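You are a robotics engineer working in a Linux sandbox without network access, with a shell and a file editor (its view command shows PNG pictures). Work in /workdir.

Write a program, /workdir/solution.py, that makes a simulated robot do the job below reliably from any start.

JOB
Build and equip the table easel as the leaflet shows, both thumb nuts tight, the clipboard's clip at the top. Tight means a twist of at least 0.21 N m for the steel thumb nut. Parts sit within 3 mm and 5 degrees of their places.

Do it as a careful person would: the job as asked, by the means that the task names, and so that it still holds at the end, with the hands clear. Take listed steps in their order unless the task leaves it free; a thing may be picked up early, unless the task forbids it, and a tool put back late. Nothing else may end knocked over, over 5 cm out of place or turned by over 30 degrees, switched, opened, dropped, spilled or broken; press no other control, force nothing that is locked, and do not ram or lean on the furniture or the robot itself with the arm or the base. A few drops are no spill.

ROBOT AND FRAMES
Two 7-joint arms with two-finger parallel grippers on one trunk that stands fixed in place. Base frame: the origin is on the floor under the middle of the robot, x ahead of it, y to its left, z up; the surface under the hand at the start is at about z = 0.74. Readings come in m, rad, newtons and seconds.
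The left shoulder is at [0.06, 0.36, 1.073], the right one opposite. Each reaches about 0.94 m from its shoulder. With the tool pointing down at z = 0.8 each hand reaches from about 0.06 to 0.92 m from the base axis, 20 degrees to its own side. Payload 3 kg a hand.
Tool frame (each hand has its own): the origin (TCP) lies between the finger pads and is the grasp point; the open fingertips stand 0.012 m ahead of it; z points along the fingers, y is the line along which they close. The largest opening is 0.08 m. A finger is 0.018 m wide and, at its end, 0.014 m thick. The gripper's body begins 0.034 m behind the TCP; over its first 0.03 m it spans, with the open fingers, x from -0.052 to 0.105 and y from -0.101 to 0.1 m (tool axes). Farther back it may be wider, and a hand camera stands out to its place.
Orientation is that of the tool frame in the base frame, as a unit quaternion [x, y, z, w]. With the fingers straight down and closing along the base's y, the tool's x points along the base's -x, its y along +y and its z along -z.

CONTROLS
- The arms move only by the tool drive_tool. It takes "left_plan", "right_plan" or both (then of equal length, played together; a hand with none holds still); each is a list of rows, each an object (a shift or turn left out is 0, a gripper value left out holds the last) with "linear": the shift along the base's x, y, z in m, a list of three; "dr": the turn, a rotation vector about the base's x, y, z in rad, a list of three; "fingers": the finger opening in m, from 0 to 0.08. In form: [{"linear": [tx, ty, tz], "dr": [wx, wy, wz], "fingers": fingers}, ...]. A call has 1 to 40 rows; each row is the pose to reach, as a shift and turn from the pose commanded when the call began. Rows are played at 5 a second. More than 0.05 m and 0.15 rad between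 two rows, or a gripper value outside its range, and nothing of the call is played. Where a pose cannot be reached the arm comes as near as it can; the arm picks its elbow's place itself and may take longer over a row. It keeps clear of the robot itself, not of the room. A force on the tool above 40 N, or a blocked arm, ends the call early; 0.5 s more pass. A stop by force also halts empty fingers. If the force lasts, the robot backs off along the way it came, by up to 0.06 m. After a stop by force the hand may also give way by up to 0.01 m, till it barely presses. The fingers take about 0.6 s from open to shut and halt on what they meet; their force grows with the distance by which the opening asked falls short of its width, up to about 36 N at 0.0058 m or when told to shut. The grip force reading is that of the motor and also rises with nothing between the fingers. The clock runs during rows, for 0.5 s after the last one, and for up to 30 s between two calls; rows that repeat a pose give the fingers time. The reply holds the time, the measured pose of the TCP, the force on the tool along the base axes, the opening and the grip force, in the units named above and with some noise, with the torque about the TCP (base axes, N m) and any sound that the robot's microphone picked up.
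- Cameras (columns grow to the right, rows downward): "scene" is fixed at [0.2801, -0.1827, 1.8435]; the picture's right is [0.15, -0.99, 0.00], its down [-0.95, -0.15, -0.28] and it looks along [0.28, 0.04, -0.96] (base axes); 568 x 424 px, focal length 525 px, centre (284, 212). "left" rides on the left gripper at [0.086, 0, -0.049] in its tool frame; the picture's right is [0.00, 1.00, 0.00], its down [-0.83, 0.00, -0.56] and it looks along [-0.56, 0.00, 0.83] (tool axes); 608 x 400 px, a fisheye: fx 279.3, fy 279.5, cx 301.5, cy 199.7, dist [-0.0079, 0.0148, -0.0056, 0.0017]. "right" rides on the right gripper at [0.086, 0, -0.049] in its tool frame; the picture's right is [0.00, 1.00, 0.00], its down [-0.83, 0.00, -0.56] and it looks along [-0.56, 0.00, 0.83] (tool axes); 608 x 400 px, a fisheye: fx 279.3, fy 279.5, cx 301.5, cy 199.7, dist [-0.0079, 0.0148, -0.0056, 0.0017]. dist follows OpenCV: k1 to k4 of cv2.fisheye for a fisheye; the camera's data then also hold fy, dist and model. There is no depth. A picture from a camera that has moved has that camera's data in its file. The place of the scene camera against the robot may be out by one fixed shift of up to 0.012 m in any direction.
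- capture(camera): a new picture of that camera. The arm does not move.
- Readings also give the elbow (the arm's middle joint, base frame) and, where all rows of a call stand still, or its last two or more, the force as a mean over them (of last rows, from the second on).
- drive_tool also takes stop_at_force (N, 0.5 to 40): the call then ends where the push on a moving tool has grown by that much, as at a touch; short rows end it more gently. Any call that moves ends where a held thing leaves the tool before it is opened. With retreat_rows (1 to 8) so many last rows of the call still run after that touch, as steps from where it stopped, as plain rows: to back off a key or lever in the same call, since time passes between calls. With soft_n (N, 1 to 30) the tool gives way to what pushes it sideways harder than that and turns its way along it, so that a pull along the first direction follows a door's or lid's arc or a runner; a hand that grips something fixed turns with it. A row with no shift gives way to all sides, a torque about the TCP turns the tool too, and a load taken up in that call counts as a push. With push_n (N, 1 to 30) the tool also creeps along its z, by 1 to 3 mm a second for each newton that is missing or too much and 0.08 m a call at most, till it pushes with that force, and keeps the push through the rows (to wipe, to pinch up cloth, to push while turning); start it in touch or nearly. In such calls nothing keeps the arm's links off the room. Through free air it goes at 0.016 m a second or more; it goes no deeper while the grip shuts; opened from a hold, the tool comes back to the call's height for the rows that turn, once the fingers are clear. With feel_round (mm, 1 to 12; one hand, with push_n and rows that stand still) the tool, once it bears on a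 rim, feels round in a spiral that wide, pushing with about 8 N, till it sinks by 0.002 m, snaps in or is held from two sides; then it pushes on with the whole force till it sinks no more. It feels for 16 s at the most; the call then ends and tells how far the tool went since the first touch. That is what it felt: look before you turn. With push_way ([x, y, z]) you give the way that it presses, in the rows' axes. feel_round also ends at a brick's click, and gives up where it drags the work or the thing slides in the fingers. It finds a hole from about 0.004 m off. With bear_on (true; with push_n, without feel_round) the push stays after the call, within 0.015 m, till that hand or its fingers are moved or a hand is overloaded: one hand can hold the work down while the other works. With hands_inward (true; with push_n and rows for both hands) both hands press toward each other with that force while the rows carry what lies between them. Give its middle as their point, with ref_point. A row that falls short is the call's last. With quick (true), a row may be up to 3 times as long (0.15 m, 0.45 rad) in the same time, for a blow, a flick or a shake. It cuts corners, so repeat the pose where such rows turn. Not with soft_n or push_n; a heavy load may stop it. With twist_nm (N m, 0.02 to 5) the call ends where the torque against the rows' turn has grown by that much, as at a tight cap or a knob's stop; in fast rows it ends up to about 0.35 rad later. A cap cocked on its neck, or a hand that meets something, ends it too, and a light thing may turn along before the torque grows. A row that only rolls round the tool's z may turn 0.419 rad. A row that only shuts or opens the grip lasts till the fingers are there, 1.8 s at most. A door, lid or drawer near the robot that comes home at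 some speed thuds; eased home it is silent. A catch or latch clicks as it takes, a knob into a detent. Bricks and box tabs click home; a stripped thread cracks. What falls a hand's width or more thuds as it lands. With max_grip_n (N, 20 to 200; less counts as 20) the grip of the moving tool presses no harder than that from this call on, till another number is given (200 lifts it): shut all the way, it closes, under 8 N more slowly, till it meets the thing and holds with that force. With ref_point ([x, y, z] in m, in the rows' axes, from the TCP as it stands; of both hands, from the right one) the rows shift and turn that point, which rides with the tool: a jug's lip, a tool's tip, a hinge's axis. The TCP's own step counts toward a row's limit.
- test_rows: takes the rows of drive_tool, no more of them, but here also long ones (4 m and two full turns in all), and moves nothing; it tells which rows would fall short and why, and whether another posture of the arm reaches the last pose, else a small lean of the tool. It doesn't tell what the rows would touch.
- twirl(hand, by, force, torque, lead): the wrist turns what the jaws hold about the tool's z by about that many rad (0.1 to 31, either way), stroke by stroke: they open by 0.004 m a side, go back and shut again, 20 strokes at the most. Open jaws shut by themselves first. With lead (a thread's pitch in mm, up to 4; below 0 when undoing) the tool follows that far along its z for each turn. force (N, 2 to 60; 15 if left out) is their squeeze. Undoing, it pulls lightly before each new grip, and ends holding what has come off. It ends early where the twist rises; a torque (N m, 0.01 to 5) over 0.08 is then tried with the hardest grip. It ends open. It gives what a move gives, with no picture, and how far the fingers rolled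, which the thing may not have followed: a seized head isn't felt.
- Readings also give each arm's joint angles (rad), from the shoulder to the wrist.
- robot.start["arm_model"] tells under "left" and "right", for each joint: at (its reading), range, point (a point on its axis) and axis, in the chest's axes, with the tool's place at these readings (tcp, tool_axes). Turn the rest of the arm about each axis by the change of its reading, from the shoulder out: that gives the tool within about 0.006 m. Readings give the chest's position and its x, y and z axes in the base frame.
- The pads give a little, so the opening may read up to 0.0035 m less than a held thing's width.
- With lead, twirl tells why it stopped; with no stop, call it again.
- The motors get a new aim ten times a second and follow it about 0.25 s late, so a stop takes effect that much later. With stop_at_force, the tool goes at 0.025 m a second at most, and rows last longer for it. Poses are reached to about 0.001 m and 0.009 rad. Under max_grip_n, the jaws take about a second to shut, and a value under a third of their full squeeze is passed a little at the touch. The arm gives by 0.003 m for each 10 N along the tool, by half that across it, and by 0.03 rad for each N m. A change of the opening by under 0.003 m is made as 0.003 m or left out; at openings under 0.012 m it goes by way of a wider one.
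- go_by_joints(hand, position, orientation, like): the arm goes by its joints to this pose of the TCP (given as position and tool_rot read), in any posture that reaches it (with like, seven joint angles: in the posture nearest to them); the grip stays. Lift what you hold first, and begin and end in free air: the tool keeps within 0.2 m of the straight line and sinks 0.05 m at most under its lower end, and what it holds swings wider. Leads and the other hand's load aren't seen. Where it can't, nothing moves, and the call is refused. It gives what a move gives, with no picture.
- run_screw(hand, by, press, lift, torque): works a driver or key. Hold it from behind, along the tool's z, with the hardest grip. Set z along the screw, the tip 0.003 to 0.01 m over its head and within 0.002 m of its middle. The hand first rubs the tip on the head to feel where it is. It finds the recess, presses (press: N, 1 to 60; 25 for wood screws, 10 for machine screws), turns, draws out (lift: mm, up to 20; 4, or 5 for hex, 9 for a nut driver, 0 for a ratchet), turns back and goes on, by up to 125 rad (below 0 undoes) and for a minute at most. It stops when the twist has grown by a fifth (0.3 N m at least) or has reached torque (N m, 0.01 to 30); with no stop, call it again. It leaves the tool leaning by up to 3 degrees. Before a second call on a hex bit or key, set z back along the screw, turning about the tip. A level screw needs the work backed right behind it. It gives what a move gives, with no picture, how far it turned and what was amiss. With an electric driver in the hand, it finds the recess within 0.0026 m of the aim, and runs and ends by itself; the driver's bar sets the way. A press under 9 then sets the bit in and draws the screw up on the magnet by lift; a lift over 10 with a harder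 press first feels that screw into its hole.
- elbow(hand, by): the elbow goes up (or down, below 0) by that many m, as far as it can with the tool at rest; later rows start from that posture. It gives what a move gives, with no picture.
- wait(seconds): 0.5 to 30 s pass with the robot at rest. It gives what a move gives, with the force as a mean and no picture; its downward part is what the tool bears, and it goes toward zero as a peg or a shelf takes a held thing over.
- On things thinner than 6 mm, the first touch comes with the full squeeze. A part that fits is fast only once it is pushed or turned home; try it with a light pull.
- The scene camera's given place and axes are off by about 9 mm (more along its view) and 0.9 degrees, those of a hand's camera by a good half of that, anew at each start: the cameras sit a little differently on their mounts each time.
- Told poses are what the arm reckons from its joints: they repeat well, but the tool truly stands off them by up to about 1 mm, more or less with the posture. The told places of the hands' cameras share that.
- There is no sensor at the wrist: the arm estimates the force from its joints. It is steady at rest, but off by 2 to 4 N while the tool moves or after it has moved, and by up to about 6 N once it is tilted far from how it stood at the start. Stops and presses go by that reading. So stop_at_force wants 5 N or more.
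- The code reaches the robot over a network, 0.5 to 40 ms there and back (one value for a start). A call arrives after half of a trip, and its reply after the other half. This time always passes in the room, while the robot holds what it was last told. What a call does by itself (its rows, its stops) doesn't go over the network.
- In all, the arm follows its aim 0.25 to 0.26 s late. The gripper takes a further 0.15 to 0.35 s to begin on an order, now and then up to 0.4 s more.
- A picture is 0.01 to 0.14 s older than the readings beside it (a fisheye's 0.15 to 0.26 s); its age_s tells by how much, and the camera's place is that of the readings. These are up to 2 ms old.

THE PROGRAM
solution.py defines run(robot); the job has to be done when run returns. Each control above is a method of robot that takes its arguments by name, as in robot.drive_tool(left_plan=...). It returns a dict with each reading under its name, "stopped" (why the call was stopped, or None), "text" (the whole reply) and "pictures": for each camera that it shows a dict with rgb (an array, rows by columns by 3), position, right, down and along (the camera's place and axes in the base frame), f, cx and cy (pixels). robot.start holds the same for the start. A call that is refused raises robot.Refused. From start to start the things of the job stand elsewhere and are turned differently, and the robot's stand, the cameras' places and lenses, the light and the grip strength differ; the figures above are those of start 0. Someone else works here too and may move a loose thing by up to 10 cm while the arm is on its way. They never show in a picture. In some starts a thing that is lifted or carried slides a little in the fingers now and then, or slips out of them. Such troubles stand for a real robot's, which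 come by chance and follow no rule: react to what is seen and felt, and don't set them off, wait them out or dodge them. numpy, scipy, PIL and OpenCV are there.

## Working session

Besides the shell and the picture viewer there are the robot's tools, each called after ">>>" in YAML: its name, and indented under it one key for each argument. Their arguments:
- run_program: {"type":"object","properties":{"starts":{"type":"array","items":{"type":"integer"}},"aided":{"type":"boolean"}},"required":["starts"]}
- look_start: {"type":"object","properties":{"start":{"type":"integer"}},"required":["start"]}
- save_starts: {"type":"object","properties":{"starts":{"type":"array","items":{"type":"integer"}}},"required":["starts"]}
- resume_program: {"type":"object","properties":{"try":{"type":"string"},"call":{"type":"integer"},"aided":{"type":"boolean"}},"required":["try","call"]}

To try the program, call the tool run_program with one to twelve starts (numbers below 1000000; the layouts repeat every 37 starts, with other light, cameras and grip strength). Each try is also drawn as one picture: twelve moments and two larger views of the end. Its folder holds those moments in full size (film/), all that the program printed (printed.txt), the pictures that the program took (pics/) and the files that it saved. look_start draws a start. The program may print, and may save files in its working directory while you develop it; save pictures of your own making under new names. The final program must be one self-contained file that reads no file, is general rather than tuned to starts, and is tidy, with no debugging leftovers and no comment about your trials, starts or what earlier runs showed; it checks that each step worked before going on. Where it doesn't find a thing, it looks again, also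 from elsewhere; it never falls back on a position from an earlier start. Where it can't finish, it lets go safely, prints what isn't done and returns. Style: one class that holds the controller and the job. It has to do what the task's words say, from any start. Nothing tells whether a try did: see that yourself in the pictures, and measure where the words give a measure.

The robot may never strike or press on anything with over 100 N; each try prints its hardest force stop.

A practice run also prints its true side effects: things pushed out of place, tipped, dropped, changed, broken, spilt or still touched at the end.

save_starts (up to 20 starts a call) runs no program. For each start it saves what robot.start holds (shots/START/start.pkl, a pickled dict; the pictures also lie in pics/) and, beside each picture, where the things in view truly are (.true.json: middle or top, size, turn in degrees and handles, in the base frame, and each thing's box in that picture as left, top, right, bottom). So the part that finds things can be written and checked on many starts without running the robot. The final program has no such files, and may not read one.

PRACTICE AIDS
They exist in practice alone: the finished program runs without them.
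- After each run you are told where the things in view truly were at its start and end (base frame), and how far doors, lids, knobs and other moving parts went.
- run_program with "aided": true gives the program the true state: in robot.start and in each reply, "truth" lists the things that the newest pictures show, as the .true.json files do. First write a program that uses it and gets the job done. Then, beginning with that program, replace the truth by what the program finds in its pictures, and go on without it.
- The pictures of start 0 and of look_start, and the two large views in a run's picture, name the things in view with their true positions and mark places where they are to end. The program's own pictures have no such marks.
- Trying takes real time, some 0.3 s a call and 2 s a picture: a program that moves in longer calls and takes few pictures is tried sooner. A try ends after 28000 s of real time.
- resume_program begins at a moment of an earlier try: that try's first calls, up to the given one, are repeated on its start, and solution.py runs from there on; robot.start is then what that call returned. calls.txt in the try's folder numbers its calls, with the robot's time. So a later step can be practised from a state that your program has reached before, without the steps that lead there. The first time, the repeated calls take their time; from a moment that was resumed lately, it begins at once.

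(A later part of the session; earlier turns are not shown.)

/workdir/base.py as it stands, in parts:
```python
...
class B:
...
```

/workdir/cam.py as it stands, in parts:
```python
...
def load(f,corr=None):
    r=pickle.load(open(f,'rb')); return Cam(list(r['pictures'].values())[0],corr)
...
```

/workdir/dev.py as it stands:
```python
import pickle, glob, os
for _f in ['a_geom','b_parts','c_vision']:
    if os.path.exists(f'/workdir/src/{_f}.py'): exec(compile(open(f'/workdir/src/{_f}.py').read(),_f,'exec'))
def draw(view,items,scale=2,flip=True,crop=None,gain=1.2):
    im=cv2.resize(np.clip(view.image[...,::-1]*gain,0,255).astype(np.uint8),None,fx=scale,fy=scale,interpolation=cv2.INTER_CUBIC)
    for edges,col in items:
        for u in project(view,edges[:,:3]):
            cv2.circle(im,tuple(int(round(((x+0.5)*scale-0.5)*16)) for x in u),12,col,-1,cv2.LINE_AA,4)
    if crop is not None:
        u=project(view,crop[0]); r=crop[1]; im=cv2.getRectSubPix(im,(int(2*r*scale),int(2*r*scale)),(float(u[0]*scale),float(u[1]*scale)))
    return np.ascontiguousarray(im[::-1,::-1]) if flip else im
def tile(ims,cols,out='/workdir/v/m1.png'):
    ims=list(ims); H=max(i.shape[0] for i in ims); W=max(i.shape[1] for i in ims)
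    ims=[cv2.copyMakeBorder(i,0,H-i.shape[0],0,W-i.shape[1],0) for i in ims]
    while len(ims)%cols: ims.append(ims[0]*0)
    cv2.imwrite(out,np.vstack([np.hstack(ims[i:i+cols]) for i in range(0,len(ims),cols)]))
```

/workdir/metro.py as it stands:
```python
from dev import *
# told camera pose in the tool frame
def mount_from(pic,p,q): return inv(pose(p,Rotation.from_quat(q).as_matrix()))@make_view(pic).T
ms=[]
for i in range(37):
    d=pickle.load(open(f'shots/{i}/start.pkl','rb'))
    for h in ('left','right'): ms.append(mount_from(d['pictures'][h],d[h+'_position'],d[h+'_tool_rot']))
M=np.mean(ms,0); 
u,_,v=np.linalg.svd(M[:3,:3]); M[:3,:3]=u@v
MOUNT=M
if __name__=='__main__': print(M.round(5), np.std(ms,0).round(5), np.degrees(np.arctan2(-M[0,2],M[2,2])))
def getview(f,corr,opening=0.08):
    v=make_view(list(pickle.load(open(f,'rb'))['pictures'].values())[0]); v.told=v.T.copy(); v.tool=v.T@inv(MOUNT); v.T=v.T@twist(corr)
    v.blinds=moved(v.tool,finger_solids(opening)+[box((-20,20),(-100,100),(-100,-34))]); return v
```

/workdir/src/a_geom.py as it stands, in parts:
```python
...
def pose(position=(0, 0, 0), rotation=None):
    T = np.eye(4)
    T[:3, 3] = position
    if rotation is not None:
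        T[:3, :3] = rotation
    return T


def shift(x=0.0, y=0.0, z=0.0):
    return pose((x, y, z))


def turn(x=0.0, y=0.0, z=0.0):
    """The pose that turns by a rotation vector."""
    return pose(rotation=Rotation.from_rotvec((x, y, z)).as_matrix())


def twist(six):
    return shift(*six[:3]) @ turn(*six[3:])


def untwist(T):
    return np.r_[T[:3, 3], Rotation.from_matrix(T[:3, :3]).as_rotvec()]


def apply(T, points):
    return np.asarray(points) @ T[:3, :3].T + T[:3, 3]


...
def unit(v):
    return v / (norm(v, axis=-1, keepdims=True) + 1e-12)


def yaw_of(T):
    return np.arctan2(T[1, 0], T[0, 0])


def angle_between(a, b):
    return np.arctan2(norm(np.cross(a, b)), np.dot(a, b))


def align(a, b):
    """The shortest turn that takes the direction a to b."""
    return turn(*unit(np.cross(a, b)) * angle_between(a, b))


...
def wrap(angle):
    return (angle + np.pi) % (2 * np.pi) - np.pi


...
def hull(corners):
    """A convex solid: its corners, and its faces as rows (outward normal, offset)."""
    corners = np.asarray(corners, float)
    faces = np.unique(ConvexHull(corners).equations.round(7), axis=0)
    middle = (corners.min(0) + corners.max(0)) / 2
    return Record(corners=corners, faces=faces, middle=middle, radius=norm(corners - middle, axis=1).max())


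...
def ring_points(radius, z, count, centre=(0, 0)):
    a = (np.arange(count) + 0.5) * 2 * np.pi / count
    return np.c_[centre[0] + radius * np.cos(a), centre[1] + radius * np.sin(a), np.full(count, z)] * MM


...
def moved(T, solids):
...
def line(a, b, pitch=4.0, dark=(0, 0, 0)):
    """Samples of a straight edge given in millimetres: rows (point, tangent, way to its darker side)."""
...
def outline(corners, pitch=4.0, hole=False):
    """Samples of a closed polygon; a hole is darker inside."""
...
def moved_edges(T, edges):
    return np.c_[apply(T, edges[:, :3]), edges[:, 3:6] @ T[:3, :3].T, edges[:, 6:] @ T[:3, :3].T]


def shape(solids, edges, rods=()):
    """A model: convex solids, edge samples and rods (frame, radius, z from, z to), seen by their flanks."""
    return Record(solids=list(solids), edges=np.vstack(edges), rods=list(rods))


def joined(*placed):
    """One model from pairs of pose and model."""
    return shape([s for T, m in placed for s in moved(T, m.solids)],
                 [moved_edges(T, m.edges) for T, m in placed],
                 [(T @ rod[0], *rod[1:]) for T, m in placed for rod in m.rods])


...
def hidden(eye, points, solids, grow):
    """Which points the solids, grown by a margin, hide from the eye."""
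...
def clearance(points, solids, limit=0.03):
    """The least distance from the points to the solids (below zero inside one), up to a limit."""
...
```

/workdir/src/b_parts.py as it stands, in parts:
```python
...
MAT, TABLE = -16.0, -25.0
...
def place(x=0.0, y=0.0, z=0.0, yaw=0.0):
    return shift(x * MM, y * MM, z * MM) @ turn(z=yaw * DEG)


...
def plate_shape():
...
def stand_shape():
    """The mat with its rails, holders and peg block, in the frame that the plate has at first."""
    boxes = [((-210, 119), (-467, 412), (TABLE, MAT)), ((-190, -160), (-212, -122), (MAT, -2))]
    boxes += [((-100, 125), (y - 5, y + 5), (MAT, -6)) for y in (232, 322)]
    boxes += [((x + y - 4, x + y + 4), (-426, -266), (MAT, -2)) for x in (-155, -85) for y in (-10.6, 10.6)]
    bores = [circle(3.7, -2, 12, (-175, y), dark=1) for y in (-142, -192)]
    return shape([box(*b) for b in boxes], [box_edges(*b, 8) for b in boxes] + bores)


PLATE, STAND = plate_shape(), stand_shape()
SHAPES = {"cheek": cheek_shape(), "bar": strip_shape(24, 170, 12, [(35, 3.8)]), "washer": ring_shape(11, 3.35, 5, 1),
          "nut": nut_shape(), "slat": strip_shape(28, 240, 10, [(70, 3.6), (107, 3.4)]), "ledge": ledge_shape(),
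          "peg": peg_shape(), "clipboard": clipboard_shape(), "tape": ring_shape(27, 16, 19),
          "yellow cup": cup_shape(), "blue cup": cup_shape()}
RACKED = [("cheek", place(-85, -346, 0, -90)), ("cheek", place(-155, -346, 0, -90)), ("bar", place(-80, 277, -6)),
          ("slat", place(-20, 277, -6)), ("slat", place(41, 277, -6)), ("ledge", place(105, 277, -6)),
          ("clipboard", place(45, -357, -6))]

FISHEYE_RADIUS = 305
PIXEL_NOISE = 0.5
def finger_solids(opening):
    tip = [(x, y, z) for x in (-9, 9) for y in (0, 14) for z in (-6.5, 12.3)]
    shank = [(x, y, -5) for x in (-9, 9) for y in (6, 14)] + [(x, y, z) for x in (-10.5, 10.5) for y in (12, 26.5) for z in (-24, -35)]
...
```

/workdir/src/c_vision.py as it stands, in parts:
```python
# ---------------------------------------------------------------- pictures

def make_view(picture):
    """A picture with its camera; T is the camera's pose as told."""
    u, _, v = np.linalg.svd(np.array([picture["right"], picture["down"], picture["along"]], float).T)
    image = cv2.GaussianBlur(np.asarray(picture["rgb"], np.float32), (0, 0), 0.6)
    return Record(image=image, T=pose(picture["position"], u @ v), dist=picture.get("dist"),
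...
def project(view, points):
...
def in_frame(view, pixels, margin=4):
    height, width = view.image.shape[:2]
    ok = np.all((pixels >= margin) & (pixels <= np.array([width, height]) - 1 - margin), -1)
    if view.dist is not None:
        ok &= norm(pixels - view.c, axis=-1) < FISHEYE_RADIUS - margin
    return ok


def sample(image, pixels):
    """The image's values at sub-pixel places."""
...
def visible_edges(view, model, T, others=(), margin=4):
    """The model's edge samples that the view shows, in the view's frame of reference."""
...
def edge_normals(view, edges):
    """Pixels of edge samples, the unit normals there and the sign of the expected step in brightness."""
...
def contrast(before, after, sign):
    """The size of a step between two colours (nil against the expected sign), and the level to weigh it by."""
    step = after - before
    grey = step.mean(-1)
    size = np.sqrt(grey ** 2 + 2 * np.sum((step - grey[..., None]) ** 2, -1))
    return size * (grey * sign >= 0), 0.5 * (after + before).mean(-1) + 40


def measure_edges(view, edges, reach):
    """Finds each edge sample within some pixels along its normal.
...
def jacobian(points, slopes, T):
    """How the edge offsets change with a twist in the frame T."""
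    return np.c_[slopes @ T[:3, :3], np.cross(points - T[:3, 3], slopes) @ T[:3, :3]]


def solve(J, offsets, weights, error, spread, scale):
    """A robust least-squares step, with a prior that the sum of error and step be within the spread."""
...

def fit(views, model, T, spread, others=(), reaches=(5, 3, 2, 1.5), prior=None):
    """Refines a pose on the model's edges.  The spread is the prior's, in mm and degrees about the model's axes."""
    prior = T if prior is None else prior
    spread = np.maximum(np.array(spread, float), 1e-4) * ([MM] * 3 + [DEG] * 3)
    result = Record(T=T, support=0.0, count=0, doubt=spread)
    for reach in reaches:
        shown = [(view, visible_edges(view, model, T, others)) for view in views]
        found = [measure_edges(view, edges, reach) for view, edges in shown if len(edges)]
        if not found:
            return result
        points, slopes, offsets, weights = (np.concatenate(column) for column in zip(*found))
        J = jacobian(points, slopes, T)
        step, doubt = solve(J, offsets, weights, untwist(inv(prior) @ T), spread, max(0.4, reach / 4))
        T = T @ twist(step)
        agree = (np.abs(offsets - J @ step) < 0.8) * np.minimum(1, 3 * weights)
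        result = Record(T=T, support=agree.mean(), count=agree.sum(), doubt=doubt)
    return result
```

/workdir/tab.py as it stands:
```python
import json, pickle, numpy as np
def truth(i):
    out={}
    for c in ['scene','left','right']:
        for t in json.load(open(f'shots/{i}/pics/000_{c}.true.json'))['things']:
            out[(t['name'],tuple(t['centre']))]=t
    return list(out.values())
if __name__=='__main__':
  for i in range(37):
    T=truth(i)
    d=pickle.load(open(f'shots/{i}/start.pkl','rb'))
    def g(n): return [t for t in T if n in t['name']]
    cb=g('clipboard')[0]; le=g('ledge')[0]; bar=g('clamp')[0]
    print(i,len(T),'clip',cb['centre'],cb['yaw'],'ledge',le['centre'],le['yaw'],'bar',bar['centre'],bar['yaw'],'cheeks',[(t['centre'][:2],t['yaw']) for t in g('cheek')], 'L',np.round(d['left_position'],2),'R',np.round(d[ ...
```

View /workdir/v/m1.png

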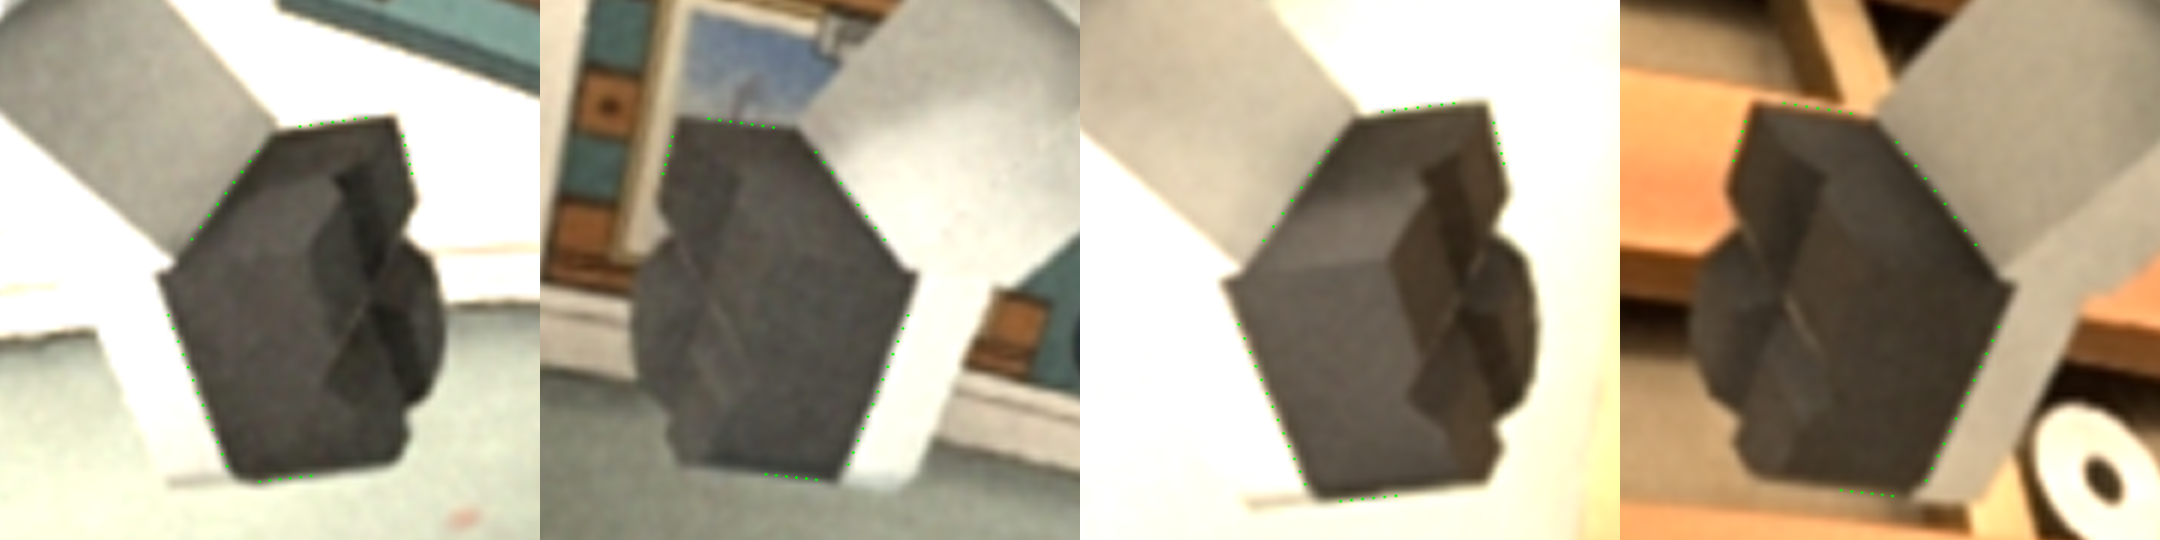

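```bash
cd /workdir; python - <<'E'
import pickle,numpy as np
for i in range(0,37,4):
    d=pickle.load(open(f'shots/{i}/start.pkl','rb')); print(d['chest position'],d['chest axes'],d['arm_model']['left']['point'][0],d['left_position'],d['right_position'])
p=d['pictures']['left']; print({k:v for k,v in p.items() if k!='rgb'})
E
python metro.py; cat runs/006_start1/printed.txt | head -60; ls runs/006_start1/pics; cat runs/006_start1/calls.txt | head -8
```

```text
[0.0, 0.0001, 1.0729] [[1.0, 0.0004, 0.0], [-0.0004, 1.0, 0.0], [0.0, 0.0, 1.0]] [0.06, 0.36, 0.0] [0.5813, 0.2814, 0.9981] [0.5316, -0.1928, 1.0064]
[0.0002, 0.0002, 1.073] [[1.0, 0.0004, 0.0], [-0.0004, 1.0, 0.0], [0.0, 0.0, 1.0]] [0.06, 0.36, 0.0] [0.6334, 0.29, 1.0466] [0.5664, -0.2244, 1.0018]
[-0.0, 0.0002, 1.0729] [[1.0, 0.0004, 0.0], [-0.0004, 1.0, 0.0], [0.0, 0.0, 1.0]] [0.06, 0.36, 0.0] [0.5953, 0.2469, 1.0054] [0.6385, -0.2379, 1.028]
[0.0001, -0.0001, 1.073] [[1.0, 0.0004, 0.0], [-0.0004, 1.0, 0.0], [0.0, 0.0, 1.0]] [0.06, 0.36, 0.0] [0.5402, 0.2165, 1.0604] [0.5388, -0.1872, 1.0561]
[-0.0, 0.0, 1.0727] [[1.0, 0.0004, 0.0], [-0.0004, 1.0, 0.0], [0.0, 0.0, 1.0]] [0.06, 0.36, 0.0] [0.5864, 0.2484, 1.0133] [0.545, -0.1529, 0.9962]
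[-0.0001, 0.0, 1.0728] [[1.0, 0.0, 0.0], [0.0, 1.0, 0.0], [0.0, 0.0, 1.0]] [0.06, 0.36, 0.0] [0.6642, 0.1953, 0.9893] [0.5015, -0.2132, 1.0073]
[-0.0, -0.0, 1.0728] [[1.0, 0.0, 0.0], [0.0, 1.0, 0.0], [0.0, 0.0, 1.0]] [0.06, 0.36, 0.0] [0.5255, 0.2358, 1.0056] [0.5787, -0.2849, 1.026]
[0.0001, 0.0001, 1.0731] [[1.0, 0.0, 0.0], [0.0, 1.0, 0.0], [0.0, 0.0, 1.0]] [0.06, 0.36, 0.0] [0.5346, 0.2954, 1.0937] [0.4725, -0.2034, 1.0177]
[-0.0002, 0.0, 1.0731] [[1.0, 0.0004, 0.0], [-0.0004, 1.0, 0.0], [0.0, 0.0, 1.0]] [0.06, 0.36, 0.0] [0.5365, 0.3265, 1.0556] [0.6409, -0.211, 0.9985]
[-0.0001, 0.0001, 1.073] [[1.0, 0.0, 0.0], [0.0, 1.0, 0.0], [0.0, 0.0, 1.0]] [0.06, 0.36, 0.0] [0.4985, 0.2999, 0.9899] [0.5461, -0.1361, 1.0723]
{'position': array([0.4125, 0.3003, 1.0383]), 'right': array([-4.e-04,  1.e+00, -6.e-04]), 'down': array([8.268e-01, 8.000e-04, 5.625e-01]), 'along': array([ 5.625e-01, -3.000e-04, -8.268e-01]), 'f': 279.3, 'cx': 301.5, 'cy': 199.7, 'fy': 279.5, 'dist': array([-0.0079,  0.0148, -0.0056,  0.0017]), 'model': 'fisheye', 'age_s': 0.22}
[[ 5.0000e-05 -8.2699e-01 -5.6222e-01  8.5970e-02]
 [ 1.0000e+00  7.0000e-05 -2.0000e-05  5.0000e-05]
 [ 6.0000e-05 -5.6222e-01  8.2699e-01 -4.8010e-02]
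 [ 0.0000e+00  0.0000e+00  0.0000e+00  1.0000e+00]] [[0.00108 0.00052 0.00076 0.00045]
 [0.      0.00091 0.00111 0.00034]
 [0.00094 0.00076 0.00052 0.00035]
 [0.      0.      0.      0.     ]] 34.209209194341454
[ 0.775 -0.075  0.765]
above [-0.0772 -0.1642  0.0798] [0.1, -0.7, 0.9] 0.0 31.5 None
above [-0.077  -0.1645  0.0199] [0.0, -0.8, 1.5] 0.0 31.3 None
STOP stopped in row 13 (right hand): the force on the tool changed by as much as was asked; the commanded pose now lies on the row's line, as far along as the tool got
floor [-0.0761 -0.1638  0.0005] [-1.0, -0.1, 2.4] 0.0 31.1 stopped in row 13 (right hand): the force on the tool changed by as much as was asked; the commanded pose now lies on the row's line, as far along as the tool got
time_s: 9.4
left_position: [0.4499, 0.5501, 1.0501]
left_tool_rot: [0.0, 1.0, 0.0, 0.0]
left_wrist_force: [0.4, -1.0, 0.0]
left_moment: [-0.01, 0.03, -0.08]
left_gripper_width: 0.0799
left_finger_force: 0.1
left_joint angles: [-0.155, -0.332, -0.286, 2.47, -0.11, 0.995, -0.367]
left_elbow: [0.029, 0.379, 1.3981]
right_position: [0.6989, -0.2388, 0.7655]
right_tool_rot: [0.0, 1.0, -0.001, -0.002]
right_wrist_force: [-1.0, -0.1, 2.4]
right_moment: [0.03, -0.07, 0.08]
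right_gripper_width: 0.0
right_finger_force: 31.1
right_joint angles: [0.143, 0.766, 0.045, 1.778, -0.058, 0.602, 0.225]
right_elbow: [0.335, -0.317, 1.2441]
right joints allow a turn about the tool's z of: [2.443, -4.363]
chest position: [-0.0001, 0.0001, 1.073]
chest axes: [[1.0, 0.0, 0.0], [0.0, 1.0, 0.0], [0.0, 0.0, 1.0]]
stopped in row 13 (right hand): the force on the tool changed by as much as was asked; the commanded pose now lies on the row's line, as far along as the tool got
up [-0.0765 -0.1639  0.0028] [-1.0, -0.1, 0.2] 0.0 31.3 None
pull [-0.1162 -0.1639  0.0041] [3.1, -0.2, 1.5] 0.0 31.0 None
back [-0.0788 -0.1648  0.0022] [-2.9, -1.8, -0.5] 0.0 30.6 None
above [-0.0779 -0.164   0.0797] [0.1, -2.0, -0.2] 0.0 31.4 None
above [-0.0783 -0.0002  0.02  ] [-0.5, 0.6, 2.0] 0.0 30.6 None
STOP stopped in row 12 (right hand): the force on the tool changed by as much as was asked; the commanded pose now lies on the row's line, as far along as the tool got
plate [-0.0778 -0.0002  0.0125] [-0.8, -0.6, 0.3] 0.0 30.9 stopped in row 12 (right hand): the force on the tool changed by as much as was asked; the commanded pose now lies on the row's line, as far along as the tool got
plate [-0.0777 -0.0002  0.0125] [-0.7, -0.6, 0.4] 0.0 30.7 None
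above [-0.1403 -0.0003  0.0048] [-1.2, -1.0, 1.1] 0.0 30.6 None
STOP stopped in row 13 (right hand): the force on the tool changed by as much as was asked; the commanded pose now lies on the row's line, as far along as the tool got
mat [-0.1403 -0.0003 -0.0033] [0.4, -0.7, 2.1] 0.0 31.6 stopped in row 13 (right hand): the force on the tool changed by as much as was asked; the commanded pose now lies on the row's line, as far along as the tool got
mat [-0.1402 -0.0002 -0.0033] [0.4, -0.8, 2.1] 0.0 31.7 None
000_left.json
000_left.png
000_right.json
000_right.png
000_scene.json
000_scene.png
003_right.json
003_right.png
012_right.json
012_right.png
1 2.1 s drive_tool
2 4.7 s drive_tool
3 4.7 s capture
4 6.2 s drive_tool
5 9.4 s drive_tool
6 10.7 s drive_tool
7 15.4 s drive_tool
8 16.7 s drive_tool
```

```bash
cd /workdir; cat > t2.py <<'E'
from dev import *
from tab import truth
kit=joined((np.eye(4),PLATE),(np.eye(4),STAND),*[(T,SHAPES[k]) for k,T in RACKED])
ims=[]
for i in (1,9,14,16,31,12,8,21):
    d=pickle.load(open(f'shots/{i}/start.pkl','rb')); v=make_view(d['pictures']['scene'])
    K=pose(np.array([t for t in truth(i) if 'ledge' in t['name']][0]['centre'])-[.105,.277,.008])
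    best=max((fit([v],kit,shift(dx,dy)@K,(20,20,10,1,1,1),reaches=(6,4,3,2)) for dx in (-.015,0,.015) for dy in (-.015,0,.015)),key=lambda r:r.support)
    T=best.T; print(i,best.support)
    L=place(170,20,-25)@turn(y=25*DEG)
    e=np.vstack([moved_edges(T@L,outline([(0,-205,0),(0,205,0),(0,205,290),(0,-205,290)],8)),moved_edges(T,line((-240,-600,-25),(-240,600,-25),8))])
    ims.append(draw(v,[(visible_edges(v,STAND,T),(0,255,0)),(e,(0,0,255))],1,flip=False,gain=1))
tile(ims,3)
E
python t2.py
```

```text
1 0.7251376
9 0.5965739
14 0.8042713
16 0.69846904
31 0.6843716
12 0.82232594
8 0.48781332
21 0.7273181
```

View /workdir/v/m1.png

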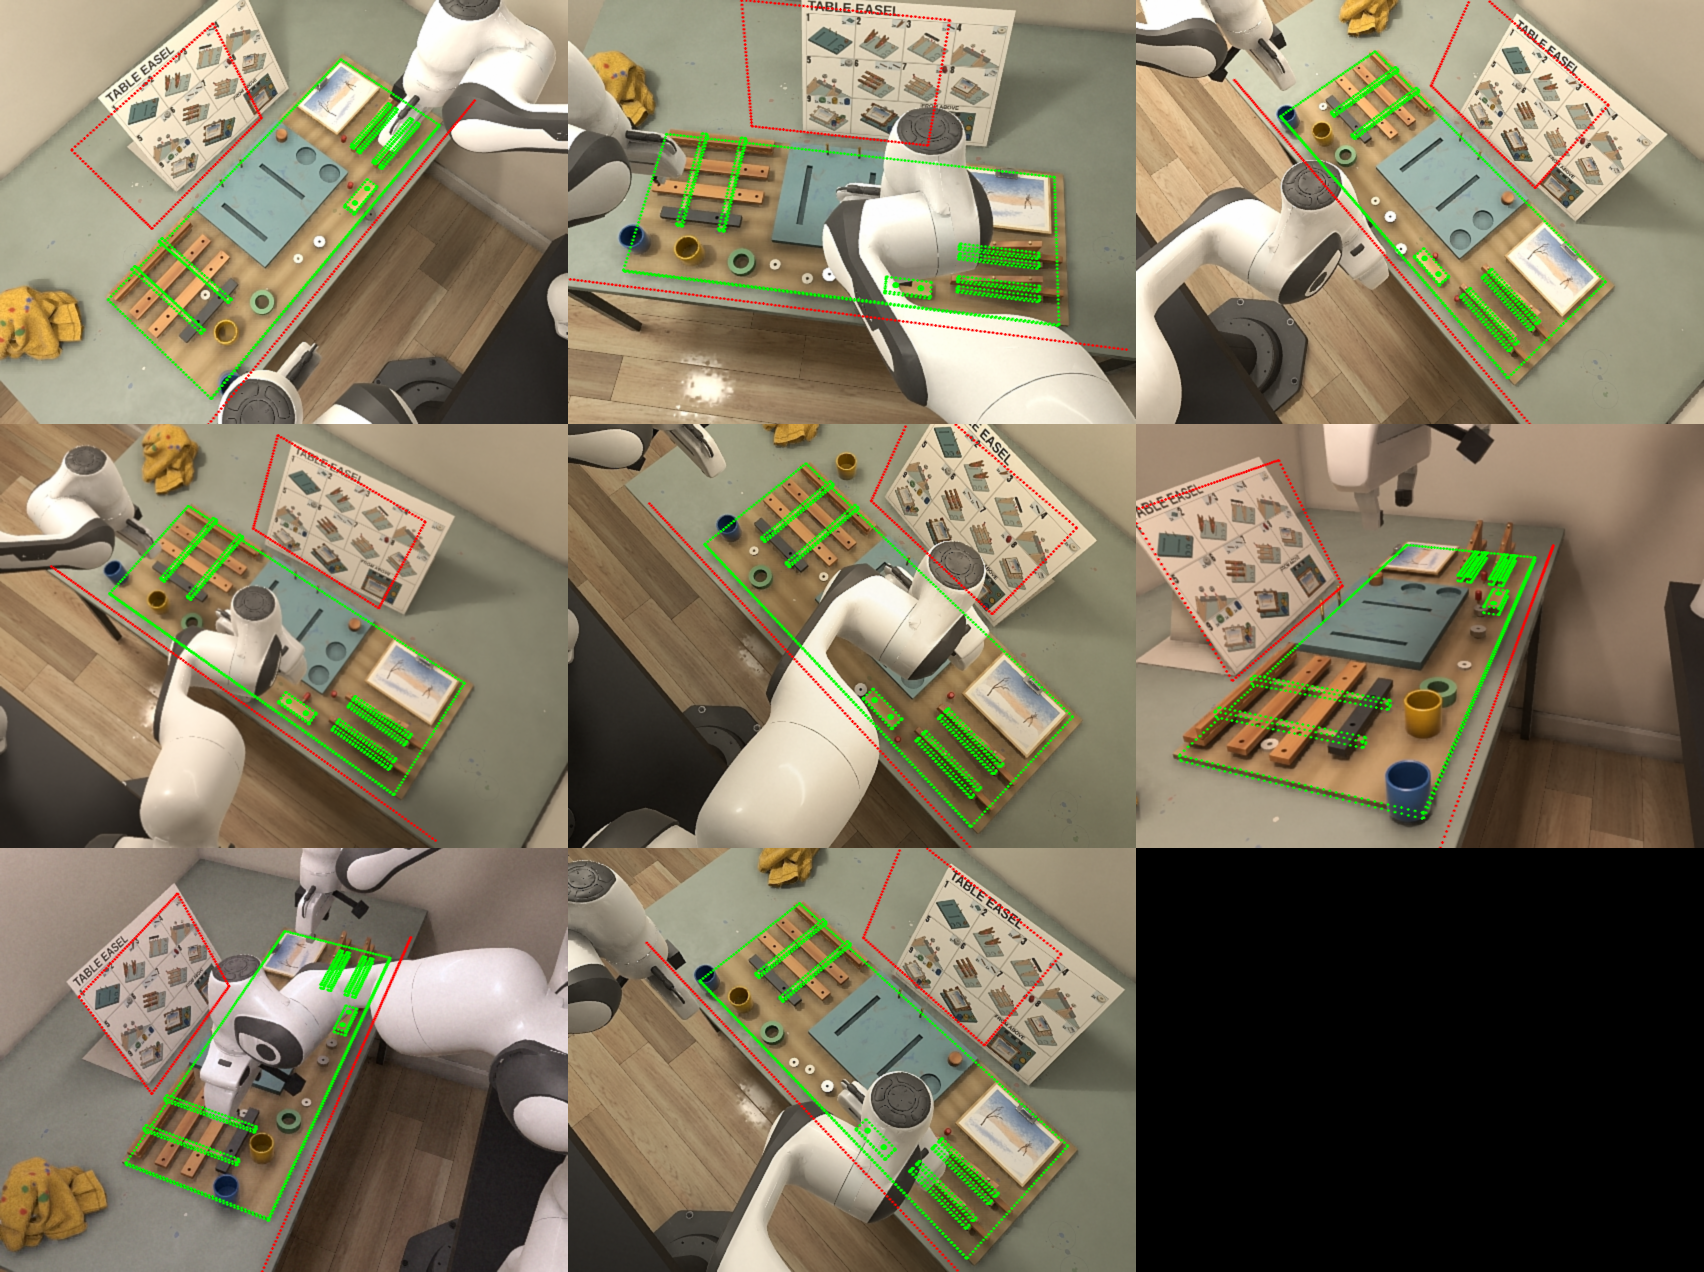

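```bash
cd /workdir; python - <<'E'
import re
s=open('src/b_parts.py').read()
s=s[:s.index('\nFISHEYE_RADIUS')]
s=s.replace("((-210, 119), (-467, 412), (TABLE, MAT))","((-210, 121), (-487, 412), (TABLE, MAT))").replace("for y in (-10.6, 10.6)]","for y in (-11, 11)]").replace("(x + y - 4, x + y + 4)","(x + y - 4.5, x + y + 4.5)")
s=s.replace("PLATE, STAND = plate_shape(), stand_shape()\n","""PLATE, STAND = plate_shape(), stand_shape()
ROOM = [box((-255, 600), (-700, 900), (TABLE - 40, TABLE)),
        *moved(place(168, 0, TABLE) @ turn(y=22 * DEG), [box((0, 30), (-330, 280), (0, 330))])]
""")
open('src/b_parts.py','w').write(s)
s=open('src/c_vision.py').read()
s=s.replace("# ---------------------------------------------------------------- pictures\n","""# ---------------------------------------------------------------- pictures

FISHEYE_RADIUS = 305
PIXEL_NOISE = 0.5

""")
i=s.index('def fit(')
s=s[:i]+'''def in_units(spread):
    """A spread given in millimetres and degrees, in metres and radians."""
    return np.maximum(np.array(spread, float), 1e-4) * np.repeat([MM, DEG], 3)


def fit(views, model, T, spread, others=(), reaches=(5, 3, 2, 1.5), prior=None):
    """Refines a pose on the model's edges.

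    The spread is the prior's, in mm and degrees about the model's axes.  The pose is that which the
    first view sees; the other views may be a little out of place.
    """
    prior = T if prior is None else prior
    spread = np.r_[in_units(spread), np.full(3 * len(views) - 3, VIEW_ERROR)]
    slips = np.zeros((len(views), 3))
    result = Record(T=T, support=0.0, count=0, doubt=spread[:6])
    for reach in reaches:
        rows = []
        for i, view in enumerate(views):
            seen_at = pose(slips[i]) @ T
            edges = visible_edges(view, model, seen_at, others)
            if len(edges):
                points, slopes, offsets, weights = measure_edges(view, edges, reach)
                J = np.c_[jacobian(points, slopes, seen_at), np.kron(np.eye(len(views))[i, 1:], slopes)]
                rows.append((J, offsets, weights))
        if not rows:
            return result
        J, offsets, weights = (np.concatenate(column) for column in zip(*rows))
        error = np.r_[untwist(inv(prior) @ T), slips[1:].ravel()]
        step, doubt = solve(J, offsets, weights, error, spread, max(0.4, reach / 4))
        T = T @ twist(step[:6])
        slips[1:] += step[6:].reshape(-1, 3)
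        agree = (np.abs(offsets - J @ step) < 0.8) * np.minimum(1, 3 * weights)
        result = Record(T=T, support=agree.mean(), count=agree.sum(), doubt=doubt[:6])
    return result


def grid(*axes):
    """All combinations of the values given for each coordinate."""
    return np.stack(np.meshgrid(*axes, indexing="ij"), -1).reshape(-1, len(axes))


def steps(limit, pitch):
    return np.arange(-round(limit / pitch), round(limit / pitch) + 1) * pitch


def search(views, model, poses, shifts, others=(), width=1.5, keep=3):
    """Tries each pose with each shift and gives those whose edges stand out most."""
    found = []
    for T in poses:
        total, count = np.zeros(len(shifts)), 0
        for view in views:
            edges = visible_edges(view, model, T, others)
            edges = edges[::1 + len(edges) // 150]
            if len(edges):
                _, normals, sign = edge_normals(view, edges)
                pixels = project(view, edges[:, :3] + shifts[:, None])
                size, level = contrast(*(sample(view.image, pixels + k * width * normals) for k in (-1, 1)), sign)
                total += np.tanh(size / level / 0.25).sum(1)
                count += len(edges)
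        found.append((total.max() / (count + 5), pose(shifts[total.argmax()]) @ T))
    return [T for _, T in sorted(found, key=lambda item: -item[0])[:keep]]


def best_fit(views, model, poses, spread, others=(), reaches=(3, 2, 1.5)):
    return max((fit(views, model, T, spread, others, reaches) for T in poses), key=lambda result: result.support)


def plan_picture(view, xs, ys, z):
    """The view's colours on a level grid, and where they are valid."""
    points = grid(xs, ys, [z])
    pixels = project(view, points)
    valid = in_frame(view, pixels) & ~hidden(view.T[:3, 3], points, view.blinds, 2 * MM)
    return sample(view.image, pixels).reshape(len(xs), len(ys), 3), valid.reshape(len(xs), len(ys))


def plate_guess(views, z):
    """The middle of the bluest-green patch of the plate's size."""
    pitch = 8 * MM
    xs, ys = np.arange(0.35, 1.1, pitch), np.arange(-0.6, 0.5, pitch)
    total = np.zeros((len(xs), len(ys)))
    for view in views:
        colours, valid = plan_picture(view, xs, ys, z)
        red, green, blue = np.moveaxis(np.log(colours + 10), -1, 0)
        teal = (green + blue) / 2 - red
        total += np.clip(teal - np.median(teal[valid]), -0.2, 0.4) * valid
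    total = cv2.blur(total, (round(0.32 / pitch), round(0.236 / pitch)))
    i, j = np.unravel_index(total.argmax(), total.shape)
    return shift(xs[i], ys[j], z) @ place(-6, 38)


def calibrate(views, T, others):
    """Finds the camera's place on its hand from the fingertips and the plate, whose pose T is refined with it."""
    spread = np.concatenate([in_units((6, 6, 6, 0.7, 0.7, 0.7)), in_units((20, 20, 10, 0.05, 0.05, 3))]
                            + [in_units((0.6, 0.6, 0.6, 0.06, 0.06, 0.06))] * len(views))
    mount = inv(views[0].tool) @ views[0].T
    x = np.zeros(len(spread))
    for reach in (8, 6, 4, 3, 2, 1.5):
        rows, plate = [], T @ twist(x[6:12])
        for i, view in enumerate(views):
            own = slice(12 + 6 * i, 18 + 6 * i)
            view.T = view.tool @ mount @ twist(x[:6])
            points, slopes, offsets, weights = measure_edges(view, moved_edges(view.tool, FINGERTIPS.edges), reach / 2 + 1)
            J = np.zeros((len(points), len(x)))
            J[:, :6] = -jacobian(points, slopes, view.T)
            rows.append((J, offsets, weights))
            view.T = view.T @ twist(x[own])
            points, slopes, offsets, weights = measure_edges(view, visible_edges(view, PLATE, plate, others), reach)
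            J = np.zeros((len(points), len(x)))
            J[:, :6] = J[:, own] = -jacobian(points, slopes, view.T)
            J[:, 6:12] = jacobian(points, slopes, plate)
            rows.append((J, offsets, weights))
        J, offsets, weights = (np.concatenate(column) for column in zip(*rows))
        step, _ = solve(J, offsets, weights, x, spread, max(0.4, reach / 4))
        x += step
    return Record(mount=mount @ twist(x[:6]), T=T @ twist(x[6:12]), support=np.mean(np.abs(offsets - J @ step) < 0.8))
'''
s=s.replace("PIXEL_NOISE = 0.5\n","PIXEL_NOISE = 0.5\nVIEW_ERROR = 0.7 * MM\n")
open('src/c_vision.py','w').write(s)
E
cat > src/d_arm.py <<'E'
# ---------------------------------------------------------------- arms and hands

DOWN = pose(rotation=np.diag([-1.0, 1.0, -1.0]))
OPEN = 0.08
TIP = 12.3


def box_skin(xs, ys, zs, pitch):
    """Points on the faces of a box given in millimetres."""
    points = grid(*(np.linspace(a, b, int(np.ceil((b - a) / pitch)) + 1) for a, b in (xs, ys, zs)))
    return points[np.any((points == points.min(0)) | (points == points.max(0)), 1)] * MM


def fingertip_shape():
    """The outlines of the black pads of the open hand."""
    lines = [((8.7, 49.4, -4), (8.7, 49.25, 9), (0, -1, 0)), ((8.7, 42.5, 9.9), (8.7, 48.5, 9.9), (0, 0, -1)),
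             ((7, 48.2, -5.5), (-7, 48.2, -5.5), (0, -1, 0)), ((-8.7, 40.5, -5.2), (-8.7, 47.5, -5.4), (0, 0, 1)),
             ((-8.7, 39.9, -5), (-8.7, 39.9, 0.5), (0, 1, 0))]
    edges = np.vstack([line(a, b, 1.2, dark) for a, b, dark in lines])
    return shape([], [edges, edges * np.tile([1, -1, 1], 3)])


FINGERTIPS = fingertip_shape()
PALM = box((-20, 20), (-100, 100), (-100, -34))
BODY_SKIN = np.vstack([box_skin((-20, 20), (-101, 101), (-48, -34), 7), box_skin((-31, 31), (-103, 103), (-100, -48), 9),
                       box_skin((-52, -28), (-17, 17), (-75, -40), 8), box_skin((30, 105), (-20, 20), (-78, -34), 8),
                       *(ring_points(52, z, 24) for z in range(-200, -99, 14))])
FINGER_SKIN = np.vstack([box_skin((-9, 9), (0, 14), (-6, 9), 3.6), box_skin((-10, 10), (8, 20), (-15, -8), 5),
                         box_skin((-10.5, 10.5), (12, 26.5), (-34, -17), 5.5)])
TIP_SKIN = grid(np.linspace(-8.7, 8.7, 5), np.linspace(0, 13, 5), [TIP]) * MM
BALL = unit(grid(*[steps(2, 1)] * 3)[np.abs(grid(*[steps(2, 1)] * 3)).max(1) == 2])


def both_fingers(points, opening):
    points = points + (0, opening / 2, 0)
    return np.vstack([points, points * (1, -1, 1)])


def finger_solids(opening):
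    tip = grid((-9, 9), (0, 14), (-6.5, TIP))
    shank = np.vstack([grid((-9, 9), (6, 14), [-5]), grid((-10.5, 10.5), (12, 26.5), (-24, -35))])
    return [hull(half) for corners in (tip, shank) for half in np.split(both_fingers(corners * MM, opening), 2)]


def posture(arm, T):
    """How an arm with its elbow up stands for a tool pose, or for an array of them."""
    def across(v, axis):
        return unit(v - axis * np.sum(v * axis, -1, keepdims=True))

    upper, lower = 0.3266, 0.3928
    axis = T[..., :3, 2]
    flange = T[..., :3, 3] - 0.207 * axis - arm.shoulder
    outward = across(flange * (1, 1, 0), axis)
    for _ in range(5):
        wrist = flange - 0.088 * outward
        stretch = norm(wrist, axis=-1, keepdims=True)
        dip = 0.212 + np.arccos(np.clip((stretch ** 2 + lower ** 2 - upper ** 2) / (2 * stretch * lower), -1, 1))
        forearm = unit(wrist) * np.cos(dip) - across(UP, unit(wrist)) * np.sin(dip)
        outward = unit(outward + 2 * across(forearm, axis))
    roll = arm.side * np.arctan2(np.sum(np.cross(outward, T[..., :3, 0]) * axis, -1), -np.sum(outward * T[..., :3, 0], -1))
    swivel = np.sum(unit(np.cross(UP, wrist)) * np.cross(outward, axis), -1)
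    return Record(wrist=wrist + arm.shoulder, forearm=forearm, stretch=stretch[..., 0], roll=wrap(roll + 0.785),
                  bend=np.arccos(np.sum(forearm * axis, -1)), swivel=np.arccos(np.clip(swivel, -1, 1)))


def strain(arm, T):
    """How near a tool pose takes the arm to its limits: nil well inside them, infinite beyond."""
    p = posture(arm, T)
    shares = np.array([(p.stretch - 0.66) / 0.05, (0.55 - p.bend) / 0.3, (np.abs(p.roll) - 2.0) / 0.6,
                       (p.swivel - 0.9) / 0.7, (0.36 - p.stretch) / 0.08])
    return np.where(shares.max(0) > 1, np.inf, np.sum(np.maximum(shares, 0) ** 2, 0))


def arm_skin(arm, T):
    """Points on the hand's body, the wrist and the forearm's end."""
    p = posture(arm, T)
    return np.vstack([apply(T, BODY_SKIN)] + [p.wrist - back * p.forearm + 0.075 * BALL for back in (0, 0.07, 0.14)])


def leeway(arm, T, opening, solids):
    """What the hand has to spare from the solids, beyond the least that it needs; below zero it would touch."""
    if clearance(apply(T, both_fingers(TIP_SKIN, opening)), solids, MM) < 0.2 * MM:
        return -1.0
    fingers = clearance(apply(T, both_fingers(FINGER_SKIN, opening)), solids, 12 * MM) - 1.2 * MM
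    return fingers if fingers < 0 else min(fingers, clearance(arm_skin(arm, T), solids, 14 * MM) - 3 * MM)


def tool_pose(position, axis, heading):
    """The tool pointing along an axis; with the heading nil its camera is on the robot's side."""
    return pose(position) @ align(-UP, axis) @ turn(z=heading) @ DOWN


def heading_of(arm, T):
    """A pose's heading, counted so that the wrist turns between any two headings without meeting its stop."""
    heading = yaw_of(align(T[:3, 2], -UP) @ T @ DOWN)
    return heading + 2 * np.pi * np.round((radial(arm, T[:3, 3]) + arm.side * (posture(arm, T).roll - 0.785) - heading) / (2 * np.pi))


def radial(arm, point):
    return np.arctan2(point[1] - arm.shoulder[1], point[0] - arm.shoulder[0])


def between(arm, A, B, stride, swing=0.13):
    """Poses that lead from A to B, the latter included."""
    a, b = heading_of(arm, A), heading_of(arm, B)
    count = np.ceil(max(norm(B[:3, 3] - A[:3, 3]) / stride, (abs(b - a) + angle_between(A[:3, 2], B[:3, 2])) / swing, 1))
    return [tool_pose(A[:3, 3] + t * (B - A)[:3, 3], unit(A[:3, 2] + t * (B - A)[:3, 2]), a + t * (b - a))
            for t in np.arange(1, count + 1) / count]
E
sed -i "s/\['a_geom','b_parts','c_vision'\]/['a_geom','b_parts','c_vision','d_arm']/" dev.py
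cat > t2.py <<'E'
from dev import *
import re,time
np.set_printoptions(precision=3,suppress=True,linewidth=200)
arms={h:Record(side=s,shoulder=np.array([.06,.36*s,1.073])) for h,s in (('left',1),('right',-1))}
for i in (0,5,9):
  d=pickle.load(open(f'shots/{i}/start.pkl','rb'))
  for h in arms:
    T=pose(d[h+'_position'],Rotation.from_quat(d[h+'_tool_rot']).as_matrix()); p=posture(arms[h],T)
    print(d[h+'_joint angles'],p.swivel,p.bend,p.roll-0.785,p.stretch,heading_of(arms[h],T),strain(arms[h],T))
T=pose((.6989,-.2388,.7655))@DOWN; print(posture(arms['right'],T))
print(len(BODY_SKIN),len(FINGER_SKIN),len(BALL))
kit=joined((np.eye(4),PLATE),(np.eye(4),STAND),*[(T,SHAPES[k]) for k,T in RACKED]); K=shift(.625,-.127,.765)
S=moved(K,kit.solids+ROOM); t=time.time()
for i in range(100): l=leeway(arms['right'],shift(.6,-.127,.78)@DOWN,0.03,S)
print(l,(time.time()-t)*10,len(S))
for h in arms:
  print([round(np.degrees(heading_of(arms[h],tool_pose((.6,0,.8),-UP,a*DEG)))) for a in range(-180,181,30)])
  print([float(strain(arms[h],tool_pose((.6,0,.8),-UP,a*DEG)).round(1)) for a in range(-180,181,30)])
E
python t2.py
```

```text
[0.099, 0.028, 0.052, 2.236, -0.002, 0.878, 0.152] 0.0003884517355033926 0.8754820225912957 0.14997380274661698 0.4581865430848362 0.0 0.0
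[0.255, -0.061, 0.084, 2.32, 0.005, 0.883, 0.332] 0.0008623577948062856 0.880201028867674 0.33743873189314766 0.4351854564557911 0.003999994666679466 0.0
[0.087, -0.559, 0.086, 2.632, 0.052, 1.068, 0.136] 2.798642777156575e-06 1.0648347443143586 0.1796585870184143 0.34226492404053194 0.0 0.049145768638765866
[0.305, 0.316, 0.086, 1.838, -0.031, 0.99, 0.407] 2.086428642335227e-06 0.9896487770844435 0.3855428566755227 0.5586182217653071 0.0 0.0
[0.152, -0.129, 0.119, 2.26, 0.017, 1.009, 0.258] 2.3533458173508386e-06 1.008653544489082 0.2715881719684249 0.45204130819306404 -0.0019999993333337336 0.0
[0.229, -0.194, 0.089, 2.377, 0.021, 0.958, 0.304] 2.4306712751518133e-06 0.9573481485036217 0.32087507479002497 0.4187474955277843 0.0 0.0
namespace(wrist=array([ 0.612, -0.255,  0.972]), forearm=array([ 0.552,  0.105, -0.828]), stretch=array(0.571), roll=np.float64(0.9724733955009466), bend=np.float64(0.5960469216229393), swivel=np.float64(2.0551181061633675e-06))
1760 268 98
0.004800000000000006 3.4023332595825195 34
[-180, -150, -120, -90, -60, -30, 0, 30, 60, 90, -240, -210, -180]
[0.0, 0.0, 0.0, 0.0, 0.0, 0.0, 0.0, 0.0, 0.5, inf, inf, 0.2, 0.0]
[180, 210, 240, -90, -60, -30, 0, 30, 60, 90, 120, 150, 180]
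[0.0, 0.2, inf, inf, 0.5, 0.0, 0.0, 0.0, 0.0, 0.0, 0.0, 0.0, 0.0]
```

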